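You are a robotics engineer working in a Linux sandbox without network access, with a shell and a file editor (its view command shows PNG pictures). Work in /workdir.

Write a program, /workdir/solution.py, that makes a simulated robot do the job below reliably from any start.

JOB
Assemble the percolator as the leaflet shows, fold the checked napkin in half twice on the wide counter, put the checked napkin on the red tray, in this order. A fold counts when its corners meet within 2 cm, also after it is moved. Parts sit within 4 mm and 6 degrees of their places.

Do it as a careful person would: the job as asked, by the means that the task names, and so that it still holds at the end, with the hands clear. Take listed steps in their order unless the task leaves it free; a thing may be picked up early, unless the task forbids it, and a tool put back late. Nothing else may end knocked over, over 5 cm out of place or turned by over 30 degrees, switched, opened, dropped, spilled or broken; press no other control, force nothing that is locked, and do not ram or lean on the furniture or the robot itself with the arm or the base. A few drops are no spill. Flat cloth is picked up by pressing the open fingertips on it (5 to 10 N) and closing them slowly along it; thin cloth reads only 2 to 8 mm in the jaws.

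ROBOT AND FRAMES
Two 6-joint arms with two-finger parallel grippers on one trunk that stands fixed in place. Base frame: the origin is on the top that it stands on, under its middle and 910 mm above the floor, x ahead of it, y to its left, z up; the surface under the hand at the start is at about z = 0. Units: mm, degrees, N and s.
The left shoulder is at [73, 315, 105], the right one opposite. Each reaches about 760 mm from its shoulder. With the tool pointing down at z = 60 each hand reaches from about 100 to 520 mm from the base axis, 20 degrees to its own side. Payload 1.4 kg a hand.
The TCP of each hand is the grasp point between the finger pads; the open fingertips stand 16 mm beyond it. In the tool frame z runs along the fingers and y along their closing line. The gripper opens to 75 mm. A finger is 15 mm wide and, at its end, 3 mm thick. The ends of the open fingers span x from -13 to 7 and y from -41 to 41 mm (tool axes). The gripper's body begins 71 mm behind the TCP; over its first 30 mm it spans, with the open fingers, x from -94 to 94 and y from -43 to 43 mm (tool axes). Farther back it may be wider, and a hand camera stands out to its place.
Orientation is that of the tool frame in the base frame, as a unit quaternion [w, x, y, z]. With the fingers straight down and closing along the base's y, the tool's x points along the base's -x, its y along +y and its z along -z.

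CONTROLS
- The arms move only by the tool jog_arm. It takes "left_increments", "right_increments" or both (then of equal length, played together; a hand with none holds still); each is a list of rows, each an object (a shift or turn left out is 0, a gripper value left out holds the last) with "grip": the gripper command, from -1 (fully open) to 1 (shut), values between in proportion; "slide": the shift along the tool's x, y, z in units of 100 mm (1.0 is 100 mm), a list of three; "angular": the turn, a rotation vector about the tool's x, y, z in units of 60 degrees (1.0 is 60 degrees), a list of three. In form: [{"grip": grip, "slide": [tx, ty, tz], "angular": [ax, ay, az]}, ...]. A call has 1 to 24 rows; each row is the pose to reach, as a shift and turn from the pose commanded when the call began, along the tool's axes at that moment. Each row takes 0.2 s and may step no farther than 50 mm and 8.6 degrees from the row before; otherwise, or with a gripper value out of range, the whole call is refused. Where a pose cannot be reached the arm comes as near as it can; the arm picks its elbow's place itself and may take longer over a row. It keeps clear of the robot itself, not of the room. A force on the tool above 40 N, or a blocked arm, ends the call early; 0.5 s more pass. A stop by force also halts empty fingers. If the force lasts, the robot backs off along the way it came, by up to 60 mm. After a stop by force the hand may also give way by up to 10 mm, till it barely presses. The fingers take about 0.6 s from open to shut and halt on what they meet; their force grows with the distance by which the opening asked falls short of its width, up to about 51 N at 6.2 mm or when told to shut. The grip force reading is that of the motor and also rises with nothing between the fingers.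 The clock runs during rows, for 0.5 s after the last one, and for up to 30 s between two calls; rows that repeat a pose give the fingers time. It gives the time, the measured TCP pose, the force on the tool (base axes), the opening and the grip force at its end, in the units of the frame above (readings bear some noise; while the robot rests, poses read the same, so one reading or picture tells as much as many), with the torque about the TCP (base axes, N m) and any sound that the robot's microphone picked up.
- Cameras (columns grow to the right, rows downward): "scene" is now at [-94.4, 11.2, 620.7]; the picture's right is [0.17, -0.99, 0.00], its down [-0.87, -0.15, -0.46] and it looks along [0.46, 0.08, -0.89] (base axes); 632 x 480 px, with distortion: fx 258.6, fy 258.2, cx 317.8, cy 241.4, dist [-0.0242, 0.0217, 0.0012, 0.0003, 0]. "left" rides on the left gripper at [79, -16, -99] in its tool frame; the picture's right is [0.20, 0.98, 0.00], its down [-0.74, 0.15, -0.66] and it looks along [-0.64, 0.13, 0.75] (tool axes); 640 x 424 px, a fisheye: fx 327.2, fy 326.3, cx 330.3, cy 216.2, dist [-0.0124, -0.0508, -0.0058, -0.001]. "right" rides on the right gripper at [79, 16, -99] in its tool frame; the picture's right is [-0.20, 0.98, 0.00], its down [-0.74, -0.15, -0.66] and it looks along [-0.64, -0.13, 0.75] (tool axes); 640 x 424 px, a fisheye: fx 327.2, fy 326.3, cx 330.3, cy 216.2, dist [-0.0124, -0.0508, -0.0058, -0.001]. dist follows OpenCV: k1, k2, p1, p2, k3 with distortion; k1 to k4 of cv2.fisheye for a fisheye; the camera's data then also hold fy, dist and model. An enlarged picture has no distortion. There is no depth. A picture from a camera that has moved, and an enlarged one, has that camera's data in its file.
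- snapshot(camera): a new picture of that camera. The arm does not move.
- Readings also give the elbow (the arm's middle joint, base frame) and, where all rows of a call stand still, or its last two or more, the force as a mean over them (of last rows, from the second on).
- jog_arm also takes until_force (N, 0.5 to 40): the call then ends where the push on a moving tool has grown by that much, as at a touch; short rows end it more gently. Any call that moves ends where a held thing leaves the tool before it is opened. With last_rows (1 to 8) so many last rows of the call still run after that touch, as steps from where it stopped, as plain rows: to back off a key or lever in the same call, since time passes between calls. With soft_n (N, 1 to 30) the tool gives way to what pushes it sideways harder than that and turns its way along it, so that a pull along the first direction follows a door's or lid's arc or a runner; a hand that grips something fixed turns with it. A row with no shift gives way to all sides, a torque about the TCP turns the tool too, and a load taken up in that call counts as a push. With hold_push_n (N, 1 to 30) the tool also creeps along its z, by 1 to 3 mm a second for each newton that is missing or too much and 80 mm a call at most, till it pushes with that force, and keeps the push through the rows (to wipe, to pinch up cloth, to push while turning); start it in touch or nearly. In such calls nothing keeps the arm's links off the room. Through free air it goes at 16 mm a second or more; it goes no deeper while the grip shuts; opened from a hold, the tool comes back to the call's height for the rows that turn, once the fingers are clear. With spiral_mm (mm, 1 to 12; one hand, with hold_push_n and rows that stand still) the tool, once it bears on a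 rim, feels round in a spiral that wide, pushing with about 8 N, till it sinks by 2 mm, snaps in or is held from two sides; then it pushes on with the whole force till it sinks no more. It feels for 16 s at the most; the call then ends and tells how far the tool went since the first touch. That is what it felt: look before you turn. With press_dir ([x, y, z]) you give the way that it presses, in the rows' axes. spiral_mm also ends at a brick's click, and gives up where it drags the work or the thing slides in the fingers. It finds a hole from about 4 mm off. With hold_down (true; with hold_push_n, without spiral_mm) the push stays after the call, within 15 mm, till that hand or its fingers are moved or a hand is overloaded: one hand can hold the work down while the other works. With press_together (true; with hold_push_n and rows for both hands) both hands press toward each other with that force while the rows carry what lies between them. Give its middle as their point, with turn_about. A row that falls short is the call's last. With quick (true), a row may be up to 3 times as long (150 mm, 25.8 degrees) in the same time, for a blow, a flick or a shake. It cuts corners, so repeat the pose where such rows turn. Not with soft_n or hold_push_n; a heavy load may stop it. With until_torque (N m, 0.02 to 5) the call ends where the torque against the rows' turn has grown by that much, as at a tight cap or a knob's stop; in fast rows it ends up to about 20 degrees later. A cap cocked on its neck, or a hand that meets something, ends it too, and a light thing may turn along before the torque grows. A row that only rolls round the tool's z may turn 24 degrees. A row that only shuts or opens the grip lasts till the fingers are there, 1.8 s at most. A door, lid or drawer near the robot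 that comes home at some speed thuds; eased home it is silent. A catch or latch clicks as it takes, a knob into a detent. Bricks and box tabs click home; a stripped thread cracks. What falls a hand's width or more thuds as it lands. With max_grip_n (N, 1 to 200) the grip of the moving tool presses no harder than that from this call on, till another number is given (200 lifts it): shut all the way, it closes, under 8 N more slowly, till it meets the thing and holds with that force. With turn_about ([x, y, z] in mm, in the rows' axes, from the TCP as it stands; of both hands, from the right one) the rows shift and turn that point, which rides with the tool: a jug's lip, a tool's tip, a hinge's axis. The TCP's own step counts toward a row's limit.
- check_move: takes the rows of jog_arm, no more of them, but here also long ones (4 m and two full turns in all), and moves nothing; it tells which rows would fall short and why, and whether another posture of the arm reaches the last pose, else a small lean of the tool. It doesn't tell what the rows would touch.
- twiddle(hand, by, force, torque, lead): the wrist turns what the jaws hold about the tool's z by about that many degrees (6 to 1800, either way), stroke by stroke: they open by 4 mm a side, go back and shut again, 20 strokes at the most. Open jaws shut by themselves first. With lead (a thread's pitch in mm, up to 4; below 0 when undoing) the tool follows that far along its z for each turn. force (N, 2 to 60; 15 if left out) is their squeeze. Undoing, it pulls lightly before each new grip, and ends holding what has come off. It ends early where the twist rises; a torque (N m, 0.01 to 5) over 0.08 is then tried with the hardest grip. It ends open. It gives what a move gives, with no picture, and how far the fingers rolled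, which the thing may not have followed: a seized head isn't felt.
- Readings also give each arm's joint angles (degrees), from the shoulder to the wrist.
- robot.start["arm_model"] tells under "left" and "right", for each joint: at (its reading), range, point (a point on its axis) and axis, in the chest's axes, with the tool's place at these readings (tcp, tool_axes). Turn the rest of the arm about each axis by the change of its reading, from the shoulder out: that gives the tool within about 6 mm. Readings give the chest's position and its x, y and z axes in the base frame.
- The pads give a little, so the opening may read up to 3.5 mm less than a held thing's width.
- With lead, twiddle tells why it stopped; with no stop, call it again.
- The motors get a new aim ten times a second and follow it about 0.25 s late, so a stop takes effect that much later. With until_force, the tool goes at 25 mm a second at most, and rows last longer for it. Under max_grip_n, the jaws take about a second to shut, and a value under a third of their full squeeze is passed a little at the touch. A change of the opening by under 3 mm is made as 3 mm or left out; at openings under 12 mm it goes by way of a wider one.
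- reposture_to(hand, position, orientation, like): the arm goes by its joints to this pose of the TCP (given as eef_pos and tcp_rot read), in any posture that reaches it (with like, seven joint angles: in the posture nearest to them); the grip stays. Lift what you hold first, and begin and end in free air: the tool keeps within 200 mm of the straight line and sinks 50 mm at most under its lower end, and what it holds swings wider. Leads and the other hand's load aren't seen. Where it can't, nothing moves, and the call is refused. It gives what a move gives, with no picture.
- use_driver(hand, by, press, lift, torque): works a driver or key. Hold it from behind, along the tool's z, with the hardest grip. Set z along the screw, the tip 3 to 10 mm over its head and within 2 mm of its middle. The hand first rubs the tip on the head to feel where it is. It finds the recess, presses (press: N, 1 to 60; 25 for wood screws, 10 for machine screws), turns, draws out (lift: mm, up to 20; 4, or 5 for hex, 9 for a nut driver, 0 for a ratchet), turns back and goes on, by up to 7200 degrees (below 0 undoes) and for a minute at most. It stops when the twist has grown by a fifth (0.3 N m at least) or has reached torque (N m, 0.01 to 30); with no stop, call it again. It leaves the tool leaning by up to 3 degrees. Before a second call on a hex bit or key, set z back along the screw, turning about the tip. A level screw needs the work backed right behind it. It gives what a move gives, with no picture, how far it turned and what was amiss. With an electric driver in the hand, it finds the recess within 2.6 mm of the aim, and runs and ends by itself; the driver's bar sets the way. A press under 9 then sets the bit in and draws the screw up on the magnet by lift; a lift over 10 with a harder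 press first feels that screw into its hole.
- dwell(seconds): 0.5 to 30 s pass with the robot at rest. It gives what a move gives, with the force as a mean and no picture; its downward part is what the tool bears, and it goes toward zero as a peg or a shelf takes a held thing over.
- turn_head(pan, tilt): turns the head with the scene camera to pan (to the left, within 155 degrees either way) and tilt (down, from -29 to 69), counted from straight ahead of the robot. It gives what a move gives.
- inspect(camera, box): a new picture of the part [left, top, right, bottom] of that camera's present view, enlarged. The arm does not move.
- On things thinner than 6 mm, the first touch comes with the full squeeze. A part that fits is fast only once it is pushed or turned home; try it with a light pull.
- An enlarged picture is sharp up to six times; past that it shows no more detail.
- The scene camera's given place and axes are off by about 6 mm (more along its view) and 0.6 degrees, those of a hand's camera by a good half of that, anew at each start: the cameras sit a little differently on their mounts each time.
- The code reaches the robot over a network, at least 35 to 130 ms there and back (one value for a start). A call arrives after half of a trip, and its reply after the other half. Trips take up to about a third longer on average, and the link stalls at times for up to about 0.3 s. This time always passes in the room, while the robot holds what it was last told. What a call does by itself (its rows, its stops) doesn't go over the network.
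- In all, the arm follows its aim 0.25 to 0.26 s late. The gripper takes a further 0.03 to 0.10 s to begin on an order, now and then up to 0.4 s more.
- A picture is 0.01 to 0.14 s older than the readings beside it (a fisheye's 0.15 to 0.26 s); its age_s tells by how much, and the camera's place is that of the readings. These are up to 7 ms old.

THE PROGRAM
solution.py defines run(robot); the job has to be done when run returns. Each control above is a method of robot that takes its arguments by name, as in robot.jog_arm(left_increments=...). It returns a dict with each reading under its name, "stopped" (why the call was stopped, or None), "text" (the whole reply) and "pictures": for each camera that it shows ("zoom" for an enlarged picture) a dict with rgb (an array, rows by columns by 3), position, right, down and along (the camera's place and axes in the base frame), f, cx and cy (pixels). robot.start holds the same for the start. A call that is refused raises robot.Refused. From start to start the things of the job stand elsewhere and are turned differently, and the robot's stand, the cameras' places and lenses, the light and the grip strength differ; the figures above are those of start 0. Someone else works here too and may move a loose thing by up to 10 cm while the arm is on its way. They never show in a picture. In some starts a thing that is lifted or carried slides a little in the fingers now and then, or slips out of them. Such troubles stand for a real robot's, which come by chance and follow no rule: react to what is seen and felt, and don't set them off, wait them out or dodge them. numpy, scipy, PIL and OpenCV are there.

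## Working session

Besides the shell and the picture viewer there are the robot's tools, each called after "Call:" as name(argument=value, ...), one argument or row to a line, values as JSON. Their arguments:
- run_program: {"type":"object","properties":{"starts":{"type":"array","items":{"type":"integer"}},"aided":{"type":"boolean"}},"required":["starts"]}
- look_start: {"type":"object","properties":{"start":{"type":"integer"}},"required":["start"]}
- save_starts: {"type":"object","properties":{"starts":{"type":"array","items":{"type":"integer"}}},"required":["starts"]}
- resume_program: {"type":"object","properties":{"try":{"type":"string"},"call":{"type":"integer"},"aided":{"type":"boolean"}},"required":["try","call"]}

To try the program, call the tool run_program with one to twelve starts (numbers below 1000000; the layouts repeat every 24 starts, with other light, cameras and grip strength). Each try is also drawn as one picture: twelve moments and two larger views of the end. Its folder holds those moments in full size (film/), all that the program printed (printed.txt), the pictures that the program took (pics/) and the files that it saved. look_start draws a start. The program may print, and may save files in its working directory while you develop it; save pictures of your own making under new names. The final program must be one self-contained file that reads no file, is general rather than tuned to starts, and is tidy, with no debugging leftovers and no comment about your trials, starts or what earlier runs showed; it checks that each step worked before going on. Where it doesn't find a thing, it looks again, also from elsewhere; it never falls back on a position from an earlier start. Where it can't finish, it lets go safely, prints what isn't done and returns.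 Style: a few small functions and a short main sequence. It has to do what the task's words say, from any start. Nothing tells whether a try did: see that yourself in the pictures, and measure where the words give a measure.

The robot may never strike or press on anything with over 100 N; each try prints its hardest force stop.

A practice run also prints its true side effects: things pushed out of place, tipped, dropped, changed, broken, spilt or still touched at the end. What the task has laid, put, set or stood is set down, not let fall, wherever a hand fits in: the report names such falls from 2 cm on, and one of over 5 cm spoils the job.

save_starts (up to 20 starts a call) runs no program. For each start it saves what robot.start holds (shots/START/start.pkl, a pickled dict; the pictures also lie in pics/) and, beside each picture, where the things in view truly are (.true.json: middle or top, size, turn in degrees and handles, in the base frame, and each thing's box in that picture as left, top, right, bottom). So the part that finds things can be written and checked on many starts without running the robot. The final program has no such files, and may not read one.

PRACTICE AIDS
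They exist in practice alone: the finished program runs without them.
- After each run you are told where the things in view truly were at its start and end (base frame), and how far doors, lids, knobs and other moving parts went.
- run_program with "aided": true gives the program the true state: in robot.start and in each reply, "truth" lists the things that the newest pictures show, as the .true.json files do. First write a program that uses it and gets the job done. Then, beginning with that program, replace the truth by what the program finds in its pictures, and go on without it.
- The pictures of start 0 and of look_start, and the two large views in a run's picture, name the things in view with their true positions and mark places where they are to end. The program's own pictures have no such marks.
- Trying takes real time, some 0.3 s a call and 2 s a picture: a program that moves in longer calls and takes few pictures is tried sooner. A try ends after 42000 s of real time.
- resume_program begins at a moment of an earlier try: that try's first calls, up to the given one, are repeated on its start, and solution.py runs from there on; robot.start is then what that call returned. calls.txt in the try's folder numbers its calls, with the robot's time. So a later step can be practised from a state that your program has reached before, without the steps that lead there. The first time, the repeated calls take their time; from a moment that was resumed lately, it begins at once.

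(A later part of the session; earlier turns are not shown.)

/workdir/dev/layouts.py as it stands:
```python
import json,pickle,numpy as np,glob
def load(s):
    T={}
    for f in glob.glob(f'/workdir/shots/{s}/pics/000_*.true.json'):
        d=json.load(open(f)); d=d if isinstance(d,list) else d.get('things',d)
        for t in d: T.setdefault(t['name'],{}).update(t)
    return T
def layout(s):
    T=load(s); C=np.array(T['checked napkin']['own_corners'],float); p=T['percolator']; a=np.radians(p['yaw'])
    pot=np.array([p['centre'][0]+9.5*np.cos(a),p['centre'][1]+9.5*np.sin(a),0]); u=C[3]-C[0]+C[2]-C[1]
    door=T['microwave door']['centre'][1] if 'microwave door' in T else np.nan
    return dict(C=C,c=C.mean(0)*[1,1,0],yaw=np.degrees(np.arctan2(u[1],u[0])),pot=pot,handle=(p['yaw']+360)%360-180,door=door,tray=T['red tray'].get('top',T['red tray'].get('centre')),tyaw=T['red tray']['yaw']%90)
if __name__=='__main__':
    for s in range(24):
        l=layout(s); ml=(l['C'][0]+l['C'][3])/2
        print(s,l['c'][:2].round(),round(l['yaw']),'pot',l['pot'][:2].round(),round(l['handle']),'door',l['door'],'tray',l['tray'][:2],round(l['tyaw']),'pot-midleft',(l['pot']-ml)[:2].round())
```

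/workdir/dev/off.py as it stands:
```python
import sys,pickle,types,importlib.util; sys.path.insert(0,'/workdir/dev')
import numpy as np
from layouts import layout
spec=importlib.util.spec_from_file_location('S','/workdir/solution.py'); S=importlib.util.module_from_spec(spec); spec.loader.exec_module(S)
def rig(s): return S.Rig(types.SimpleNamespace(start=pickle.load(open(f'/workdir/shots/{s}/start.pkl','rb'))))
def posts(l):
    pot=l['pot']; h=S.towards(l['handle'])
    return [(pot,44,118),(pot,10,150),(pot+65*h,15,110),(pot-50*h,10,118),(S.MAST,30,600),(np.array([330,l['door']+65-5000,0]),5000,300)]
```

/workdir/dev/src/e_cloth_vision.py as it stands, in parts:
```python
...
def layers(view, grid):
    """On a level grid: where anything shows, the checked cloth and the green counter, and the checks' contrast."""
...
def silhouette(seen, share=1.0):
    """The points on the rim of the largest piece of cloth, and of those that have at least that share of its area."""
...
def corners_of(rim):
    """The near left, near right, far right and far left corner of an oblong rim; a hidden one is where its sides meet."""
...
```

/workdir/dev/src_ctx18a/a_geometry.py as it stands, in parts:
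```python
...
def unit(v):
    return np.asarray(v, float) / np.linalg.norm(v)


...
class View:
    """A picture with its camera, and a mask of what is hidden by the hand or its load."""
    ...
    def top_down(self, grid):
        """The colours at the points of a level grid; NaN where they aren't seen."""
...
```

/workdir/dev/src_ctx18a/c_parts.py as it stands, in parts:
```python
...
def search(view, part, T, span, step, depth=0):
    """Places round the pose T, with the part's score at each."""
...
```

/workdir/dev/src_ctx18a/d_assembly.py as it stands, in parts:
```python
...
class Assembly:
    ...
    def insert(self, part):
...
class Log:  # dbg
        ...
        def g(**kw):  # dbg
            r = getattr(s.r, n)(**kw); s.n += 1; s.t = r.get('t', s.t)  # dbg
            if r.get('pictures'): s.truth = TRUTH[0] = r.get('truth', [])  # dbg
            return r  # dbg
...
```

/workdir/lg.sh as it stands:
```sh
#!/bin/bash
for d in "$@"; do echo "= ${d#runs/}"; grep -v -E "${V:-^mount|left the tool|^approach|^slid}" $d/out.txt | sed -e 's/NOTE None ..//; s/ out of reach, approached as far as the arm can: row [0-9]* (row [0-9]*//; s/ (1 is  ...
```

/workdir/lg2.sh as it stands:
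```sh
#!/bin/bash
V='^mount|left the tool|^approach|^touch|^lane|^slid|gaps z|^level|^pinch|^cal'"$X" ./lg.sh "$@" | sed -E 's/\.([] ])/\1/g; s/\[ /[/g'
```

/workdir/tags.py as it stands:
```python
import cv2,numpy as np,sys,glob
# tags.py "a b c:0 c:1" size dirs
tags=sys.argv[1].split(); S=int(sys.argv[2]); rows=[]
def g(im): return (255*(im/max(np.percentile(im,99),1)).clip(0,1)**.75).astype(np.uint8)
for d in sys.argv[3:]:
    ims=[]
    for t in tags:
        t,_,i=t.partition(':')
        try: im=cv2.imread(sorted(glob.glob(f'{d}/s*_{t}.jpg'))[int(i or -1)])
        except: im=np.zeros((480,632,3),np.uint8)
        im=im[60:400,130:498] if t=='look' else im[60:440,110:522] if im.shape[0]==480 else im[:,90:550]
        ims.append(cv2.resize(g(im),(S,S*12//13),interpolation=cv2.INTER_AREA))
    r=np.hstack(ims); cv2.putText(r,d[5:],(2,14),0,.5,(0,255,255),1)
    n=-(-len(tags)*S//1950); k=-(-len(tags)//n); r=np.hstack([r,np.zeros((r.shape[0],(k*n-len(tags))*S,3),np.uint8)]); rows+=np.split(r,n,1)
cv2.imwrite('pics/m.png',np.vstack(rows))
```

```bash
cd /workdir; X='|^trk|^arr|^up|^held' ./lg2.sh runs/132*
```

```text
= 132_start1
stances [20 -1 0] [-15 -1 0] 23.54
look [335 -244] 5 [155 347] gaps 16 11 [[0,-11],[9,-14]] z 19 # 97
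look [303 -209] 3 [347 165] gaps 18 12 [[-12,0],[-14,-11]] z 19 # 129
stance [25 0 15]
scrape [6,-13,(-109,1),(-90,1),(-73,2),(-55,3),(-46,3),(-38,4),(-31,4),(-10,32,2)] 1.60 11 [[-2,-50,41],[14,-1,14]]
scrape [7,-13,(-109,1),(-90,2),(-71,2),(-54,3),(-46,4),(-38,4),(-30,4),(-11,36,2)] 2.00 56 [[-4,0,0],[16,0,1]]
left hand: the arm would meet the other arm; short by 19.0 mm and 2.0 degrees)']
clamp 9.00
down [[180,-38,36],[172,-58,33],[192,-37,0],[202,-36,1]] [170 -20 16] # 241
look [351 -236] 3 [187 187] gaps 25 19 17 10 36 29 [[-3,-2],[13,8],[3,8],[-14,-14]] z 43 # 245
= 132_start113
stances [0 -1 0] [0 -1 0] 19.29
left hand: joint 4 at its end; short by 8.0 mm and 0.0 degrees)']
look [340 -174] 1 [171 350] gaps 11 12 [[-8,-9],[-3,-11]] z 17 # 120
look [296 -143] 1 [345 171] gaps 11 12 [[-9,8],[-11,1]] z 17 # 150
stance [25 0 -15]
scrape [7,-12,(-110,1),(-89,1),(-70,2),(-54,2),(-45,3),(-37,3),(-11,35,1)] 1.40 14 [[-6,-48,50],[-1,-2,18]]
scrape [6,-12,(-105,1),(-87,1),(-68,2),(-50,2),(-40,3),(-35,3),(-35,7),(-12,42,2)] 2.10 52 [[-7,-1,5],[4,-1,16]]
clamp 1.80
down [[167,-12,23],[157,-14,12],[171,-11,0],[180,-3,0]] [160 -13 15] # 260
look [375 -163] 3 [181 198] gaps 22 28 11 12 19 30 [[-4,-12],[2,7],[-6,15],[7,-10]] z 42 # 264
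= 132_start14
stances [10 -1 0] [-15 -1 0] 19.41
left hand: joint 4 at its end; short by 5.0 mm and 0.0 degrees)']
look [343 -282] 3 [165 344] gaps 12 2 [[2,-1],[-11,-4]] z 17 # 92
look [289 -255] 15 [331 167] gaps 11 2 [[-1,-2],[-6,10]] z 18 # 136
stance [25 0 15]
scrape [9,-12,(-97,1),(-78,1),(-61,2),(-43,3),(-35,4),(-8,24,2)] 0.00 16 [[0,-37,56],[-3,-48,54]]
scrape [7,-13,(-106,1),(-85,2),(-67,2),(-49,3),(-38,3),(-34,4),(-9,27,2)] 2.30 55 [[-10,-2,-7],[-9,0,-16]]
left hand: the arm would meet the other arm; short by 6.0 mm and 0.0 degrees)']
clamp 0.00
TROUBLE take_hem the fingers miss the hem
clamp 1.60
left hand: the arm would meet the other arm; short by 5.0 mm and 1.0 degrees)']
down [[254,14,45],[255,15,41],[288,1,0],[290,1,1]] [261 10 13] # 263
right hand: the arm would meet the robot's body; short by 11.0 mm and 0.0 degrees)"]
look [248 -282] 7 [155 212] gaps 67 68 36 2 52 52 [[36,-9],[-23,-5],[-25,-4],[13,18]] z 42 # 267
= 132_start16
stances [0 -1 0] [0 -1 0] 15.71
left hand: joint 4 at its end; short by 8.0 mm and 2.0 degrees)']
look [342 -259] 3 [155 332] gaps 8 7 [[-6,-3],[-6,-5]] z 23 # 95
look [297 -258] 19 [335 153] gaps 8 6 [[-3,5],[-5,6]] z 23 # 127
stance [25 0 15]
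scrape [6,-12,(-103,1),(-81,2),(-65,3),(-46,4),(-39,4),(-31,4),(-9,29,1)] 1.10 15 [[0,-49,49],[-9,-3,18]]
scrape [7,-12,(-99,1),(-80,2),(-65,3),(-45,3),(-39,4),(-30,4),(-9,27,2)] 1.90 14 [[-2,-52,45],[-7,-2,16]]
scrape [7,-12,(-99,1),(-77,2),(-60,3),(-42,4),(-35,4),(-8,24,2)] 1.90 2 [[-3,-60,40],[-5,-3,17]]
scrape [7,-12,(-102,1),(-83,2),(-66,3),(-49,4),(-40,4),(-31,4),(-9,28,2)] 1.50 9 [[1,-57,44],[0,-3,16]]
FAILED the fingers do not catch the corner
= 132_start2
stances [20 -1 0] [-10 -1 0] 23.87
left hand: the arm can't take that pose from this posture; short by 14.0 mm and 2.0 degrees)"]
look [344 -213] 3 [158 346] gaps 14 7 [[0,-7],[3,-13]] z 17 # 50
look [302 -182] -3 [341 162] gaps 14 8 [[-8,0],[-13,-6]] z 18 # 92
stance [25 0 15]
scrape [5,-13,(-109,1),(-89,2),(-71,2),(-52,4),(-46,4),(-38,4),(-31,5),(-10,37,2)] 2.00 51 [[-9,-1,16],[5,-1,17]]
clamp 0.00
TROUBLE take_hem the fingers miss the hem
left hand: the arm would meet the other arm; short by 10.0 mm and 2.0 degrees)']
clamp 0.00
TROUBLE take_hem the fingers miss the hem
TROUBLE take_hem the napkin is not where it was seen
FAILED the napkin is not where it was seen
= 132_start7
stances [5 -1 0] [-20 -1 0] 13.98
look [345 -175] 2 [160 339] gaps 8 7 [[-1,-7],[0,-8]] z 17 # 102
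look [305 -150] -6 [338 160] gaps 8 7 [[-7,0],[-8,0]] z 17 # 135
stance [25 0 15]
scrape [5,-12,(-106,1),(-88,1),(-67,1),(-49,2),(-42,3),(-32,3),(-28,4),(-11,41,2)] 1.50 31 [[-3,-30,55],[0,-2,17]]
scrape [6,-13,(-112,1),(-92,1),(-73,2),(-55,3),(-46,3),(-39,3),(-30,4),(-12,41,2)] 2.10 13 [[-3,-52,53],[-4,-1,17]]
scrape [5,-13,(-107,1),(-90,2),(-70,2),(-52,3),(-44,3),(-35,4),(-11,33,2)] 1.90 7 [[-3,-55,48],[-5,-2,-1]]
scrape [6,-13,(-108,1),(-91,1),(-70,2),(-52,3),(-44,3),(-35,3),(-11,34,2)] 2.10 10 [[-16,-55,51],[8,-1,-5]]
FAILED the fingers do not catch the corner
```

```bash
cd /workdir && X='|^trk|^arr|^stances' ./lg2.sh runs/11[6-9]* runs/12[0-3]* | cut -c1-170; python3 tags.py "b:0 b:1" 240 runs/132_start1 runs/132_start113 runs/132_start14 runs/132_start16 runs/132_start7 runs/132_start2; python3 -c "
import cv2,numpy as np
m=cv2.imread('/workdir/pics/m.png'); r=np.split(m,6); cv2.imwrite('/workdir/pics/m.png',np.vstack([np.hstack(r[:3]),np.hstack(r[3:])]))"
```

```text
= 116_start113
scrape [-2, 8, -2, 22] 1.80 [[0,0,18],[-3,0,2]]
scrape [-3, 3, -6, 35] 1.80
held [[14,19,16],[15,10,30],[326,-7,0],[322,-18,1]] [13 18 19] # 52
span 153.45
left 0.57 0.43
down [[66,95,34],[177,22,18],[186,5,0],[181,-5,3]] [166 29 17] # 86
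look [332 -164] 12 [153 170] gaps 143 146 68 12 80 85 [[78,39],[-47,-25],[-43,-36],[12,23]] z 41 # 90
= 117_start113
right hand: joint 4 at its end; short by 19.0 mm and 7.0 degrees)']
scrape 41 1.80
K [[0,0,0],[10,2,1],[340,-3,0],[346,1,1]] [60 143 10] # 34
up [[6,-1,0],[11,16,1],[347,-3,0],[353,0,1]] [65 139 47] # 36
up [[4,6,5],[13,18,14],[347,-4,0],[353,0,1]] [92 110 104] # 38
up [[6,5,12],[16,14,21],[347,-4,0],[353,0,1]] [104 99 112] # 40
clamp 1.40 [[0,1,19],[-19,-1,21]]
held [[19,29,2],[18,46,11],[320,-16,0],[323,-16,0]] [15 28 7] [104 99 112] # 48
down [[140,90,12],[156,105,12],[151,55,0],[154,55,1]] [138 92 16] # 80
look [337 -78] 19 [162 184] gaps 38 36 19 3 56 54 [[-7,10],[13,-19],[10,-18],[-16,26]] z 25 # 84
= 118_start113
right hand: joint 4 at its end; short by 18.0 mm and 6.0 degrees)']
roll 34 26 1.80
K [[-8,-7,0],[-3,6,1],[333,7,0],[339,10,1]] [42 147 14] # 34
up [[-8,-5,2],[2,18,6],[334,7,0],[339,10,1]] [66 129 61] # 36
up [[-2,-10,20],[9,6,26],[334,7,0],[339,10,1]] [86 109 93] # 38
up [[5,-16,36],[17,-3,41],[334,7,0],[339,10,1]] [95 98 113] # 40
T -106.19
right hand: joint 4 at its end; short by 5.0 mm and 6.0 degrees)']
clamp 0.00 [[11,-3,18],[-4,8,19]]
held [[0,-10,33],[14,0,40],[334,7,0],[339,10,1]] [2 -3 43] [95 98 114] # 48
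down [[84,123,2],[88,126,1],[161,44,0],[168,45,1]] [150 86 16] # 80
look [324 -82] 32 [188 174] gaps 110 114 6 7 110 115 [[53,16],[-50,-21],[-56,-17],[52,22]] z 47 # 84
= 119_start113
roll 34 26 1.80
sight [-1,-4,3]
up [[-3,1,16],[8,7,24],[335,3,0],[341,7,1]] [93 101 104] # 44
sight [-2,-7,8]
up [[4,-7,28],[59,-14,14],[335,3,0],[341,7,1]] [100 94 116] # 51
clamp 1.80 [[15,0,3],[7,34,25]]
held [[18,-14,29],[55,-9,11],[328,0,0],[337,4,1]] [21 5 24] [100 94 116] # 58
down [[167,54,10],[79,193,2],[179,33,0],[188,37,1]] [161 77 20] # 91
look [317 -137] 5 [161 174] gaps 41 46 152 9 190 192 [[-2,-21],[-34,-45],[-43,-41],[79,107]] z 34 # 95
= 120_start113
roll 33 27 1.80
K [[-7,-2,0],[1,17,2],[335,8,0],[341,12,1]] [43 146 12] # 36
up [[-4,-6,12],[6,14,18],[335,8,0],[341,12,1]] [83 113 85] # 39
sight [1,4,-4]
clamp 2.10 [[36,-7,2],[18,0,1]]
held [[-1,-1,11],[11,11,20],[307,-3,0],[323,2,0]] [16 34 16] [83 113 85] # 46
down [[135,59,23],[148,74,21],[141,40,0],[152,43,0]] [141 104 18] # 79
look [335 -107] 10 [153 190] gaps 45 37 15 10 58 51 [[-10,14],[15,-24],[5,-20],[-10,29]] z 31 # 83
= 121_start113
down [[184,41,13],[190,61,16],[143,44,0],[154,47,0]] [178 89 19] # 58
look [339 -68] 6 [189 169] gaps 76 64 15 12 76 64 [[-35,9],[37,-17],[25,-14],[-27,22]] z 25 # 62
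= 122_start113
roll 34 27 1.80
K [[-3,1,0],[3,11,1],[337,4,0],[343,8,1]] [46 147 13] # 38
up [[-4,2,7],[3,16,12],[337,3,0],[343,7,1]] [82 116 85] # 41
sight [-1,-2,0]
clamp 2.10 [[40,-5,6],[23,0,-7]]
held [[18,-1,5],[26,6,23],[328,-2,0],[324,-3,1]] [27 42 15] [83 115 85] # 48
down [[181,55,5],[190,68,15],[192,50,0],[187,49,2]] [166 110 18] # 81
look [320 -109] 7 [166 173] gaps 4 3 19 4 19 21 [[2,-4],[0,-5],[4,-5],[-6,13]] z 24 # 85
= 123_start1
look [296 -211] 11 [339 162] gaps 10 8 [[-8,3],[-10,-2]] z 18 # 30
roll 35 32 2.00
K [[-2,-6,0],[-2,13,1],[335,1,0],[341,3,1]] [40 134 9] # 69
up [[-3,-2,5],[2,17,14],[336,-1,0],[341,0,1]] [80 104 85] # 72
sight [-1,-5,4]
clamp 2.00 [[28,-13,4],[19,3,9]]
held [[24,1,13],[41,8,12],[337,-1,0],[343,0,1]] [31 36 17] [80 104 86] # 79
down [[182,60,8],[192,77,8],[197,45,0],[201,46,3]] [181 102 19] # 112
look [321 -155] 16 [169 167] gaps 28 26 38 5 58 55 [[2,3],[11,-18],[7,-16],[-19,31]] z 29 # 116
```

View /workdir/pics/m.png

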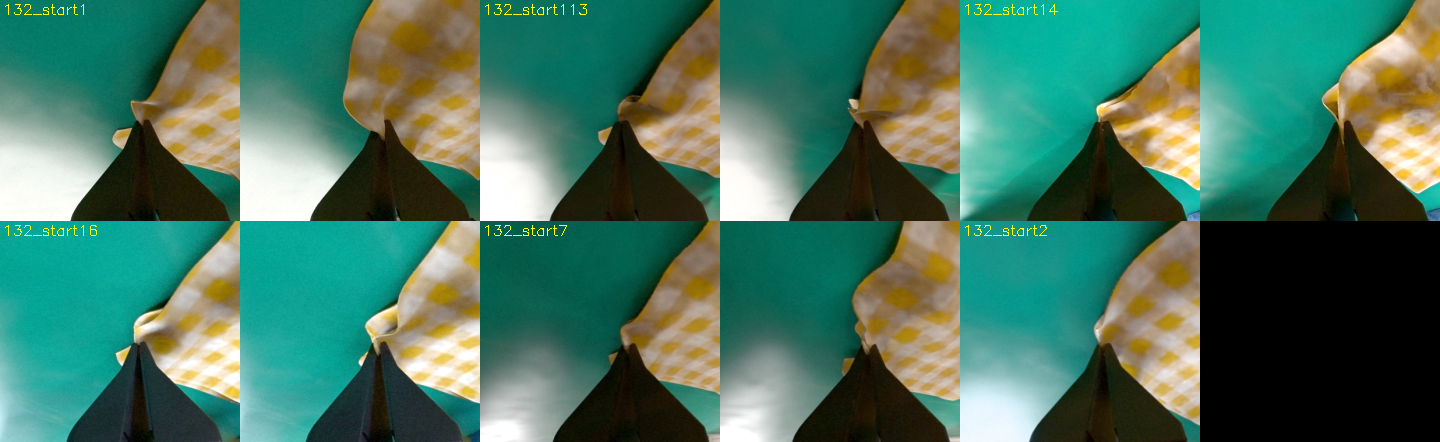

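```bash
cd /workdir
cat > /tmp/v.py <<'E'
import sys,json,glob,os,cv2,re; sys.path.insert(0,'/workdir/dev')
from off import *
def load(f):
    j=json.load(open(f[:-4]+'.json')); j['rgb']=cv2.imread(f)[...,::-1]; return S.View(j)
ims=[]
for d in sorted(glob.glob('/workdir/runs/*_start*')):
    if int(os.path.basename(d)[:3])<95 or not os.path.exists(d+'/out.txt'): continue
    L=[l for l in open(d+'/out.txt') if re.search(r'gaps( \d+){6} \[\[',l)]
    if not L: continue
    l=L[0]; C=np.array(eval(re.search(r'\[\[.*\]\]',l)[0])); g=list(map(int,re.search(r'gaps((?: \d+){6})',l)[1].split())); n=int(l.split('#')[1])
    if max(g)>60 or len(C)!=4: continue
    j=cv2.imread(f'{d}/s{n:03d}_look.jpg')
    if j is None: continue
    f=min(glob.glob(d+'/pics/*_zoom.png'),key=lambda f:np.abs(cv2.resize(cv2.imread(f),(632,480)).astype(int)-j).mean())
    v=load(f); rim=S.silhouette(S.layers(v,S.COUNTER)); c=S.corners_of(rim); fw=S.unit(c[3]-c[0]+c[2]-c[1]); lf=np.cross(S.UP,fw); m=c.mean(0)
    a,b=(rim-m)@fw,(rim-m)@lf; k=(b<-35)
    T=a[k].max()-a[k].min(); 
    print(os.path.basename(d),'pairD',g[2],'pairN',g[3],'out',C[0]-C[1],'in',C[3]-C[1],'N>crease',round(T-(C[1,0]-C[:,0].min())),l.split('z')[1].split('#')[0])
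    u=np.arange(120,-120,-1.); im=np.ascontiguousarray(np.nan_to_num(v.top_down(m+u[:,None,None]*fw+u[None,:,None]*lf+S.UP*5))[...,::-1].astype(np.uint8)); cv2.putText(im,os.path.basename(d),(2,12),0,.45,(255,255,255),1); ims.append(im)
ims+=[ims[0]*0]*(-len(ims)%8); cv2.imwrite('/workdir/pics/m.png',np.vstack([np.hstack(ims[i:i+8]) for i in range(0,len(ims),8)]))
E
python3 /tmp/v.py | tr -s ' '
```

```text
095_start99 pairD 10 pairN 2 out [18 3] in [12 7] N>crease 179 27 
097_start99 pairD 10 pairN 1 out [18 2] in [10 6] N>crease 185 30 
098_start113 pairD 2 pairN 9 out [-16 5] in [-15 3] N>crease 166 20 
100_start101 pairD 14 pairN 5 out [ 4 -7] in [-3 4] N>crease 177 28 
100_start113 pairD 5 pairN 9 out [-22 10] in [-26 13] N>crease 159 21 
100_start90 pairD 4 pairN 8 out [13 4] in [15 6] N>crease 176 27 
103_start1 pairD 10 pairN 9 out [-16 -2] in [-14 1] N>crease 166 37 
103_start113 pairD 9 pairN 7 out [-13 7] in [-21 6] N>crease 165 23 
103_start14 pairD 6 pairN 10 out [-14 12] in [-17 16] N>crease 161 26 
103_start2 pairD 14 pairN 8 out [-34 9] in [-46 0] N>crease 150 27 
103_start23 pairD 31 pairN 12 out [ 15 -40] in [ 1 -12] N>crease 164 31 
103_start7 pairD 17 pairN 6 out [-4 32] in [ 6 35] N>crease 151 35 
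105_start2 pairD 4 pairN 9 out [ 5 32] in [ 3 36] N>crease 179 28 
108_start113 pairD 11 pairN 7 out [ 6 -28] in [ -6 -28] N>crease 149 38 
117_start113 pairD 19 pairN 3 out [-20 29] in [-29 45] N>crease 153 25 
120_start113 pairD 15 pairN 10 out [-25 38] in [-25 53] N>crease 140 31 
122_start113 pairD 19 pairN 4 out [2 1] in [-6 18] N>crease 164 24 
123_start1 pairD 38 pairN 5 out [-9 21] in [-30 49] N>crease 154 29 
125_start113 pairD 19 pairN 4 out [2 1] in [-6 18] N>crease 164 24 
126_start2 pairD 14 pairN 8 out [-34 9] in [-46 0] N>crease 150 27 
128_start113 pairD 14 pairN 7 out [-14 10] in [-27 11] N>crease 164 40 
129_start113 pairD 14 pairN 7 out [-16 9] in [-29 9] N>crease 161 40 
130_start113 pairD 14 pairN 7 out [-22 20] in [-35 22] N>crease 157 39 
131_start20 pairD 14 pairN 6 out [ 3 -6] in [-10 0] N>crease 167 34 
132_start1 pairD 17 pairN 10 out [-16 -10] in [-27 -22] N>crease 167 43 
132_start113 pairD 11 pairN 12 out [ -6 -19] in [ 5 -17] N>crease 180 42 
```

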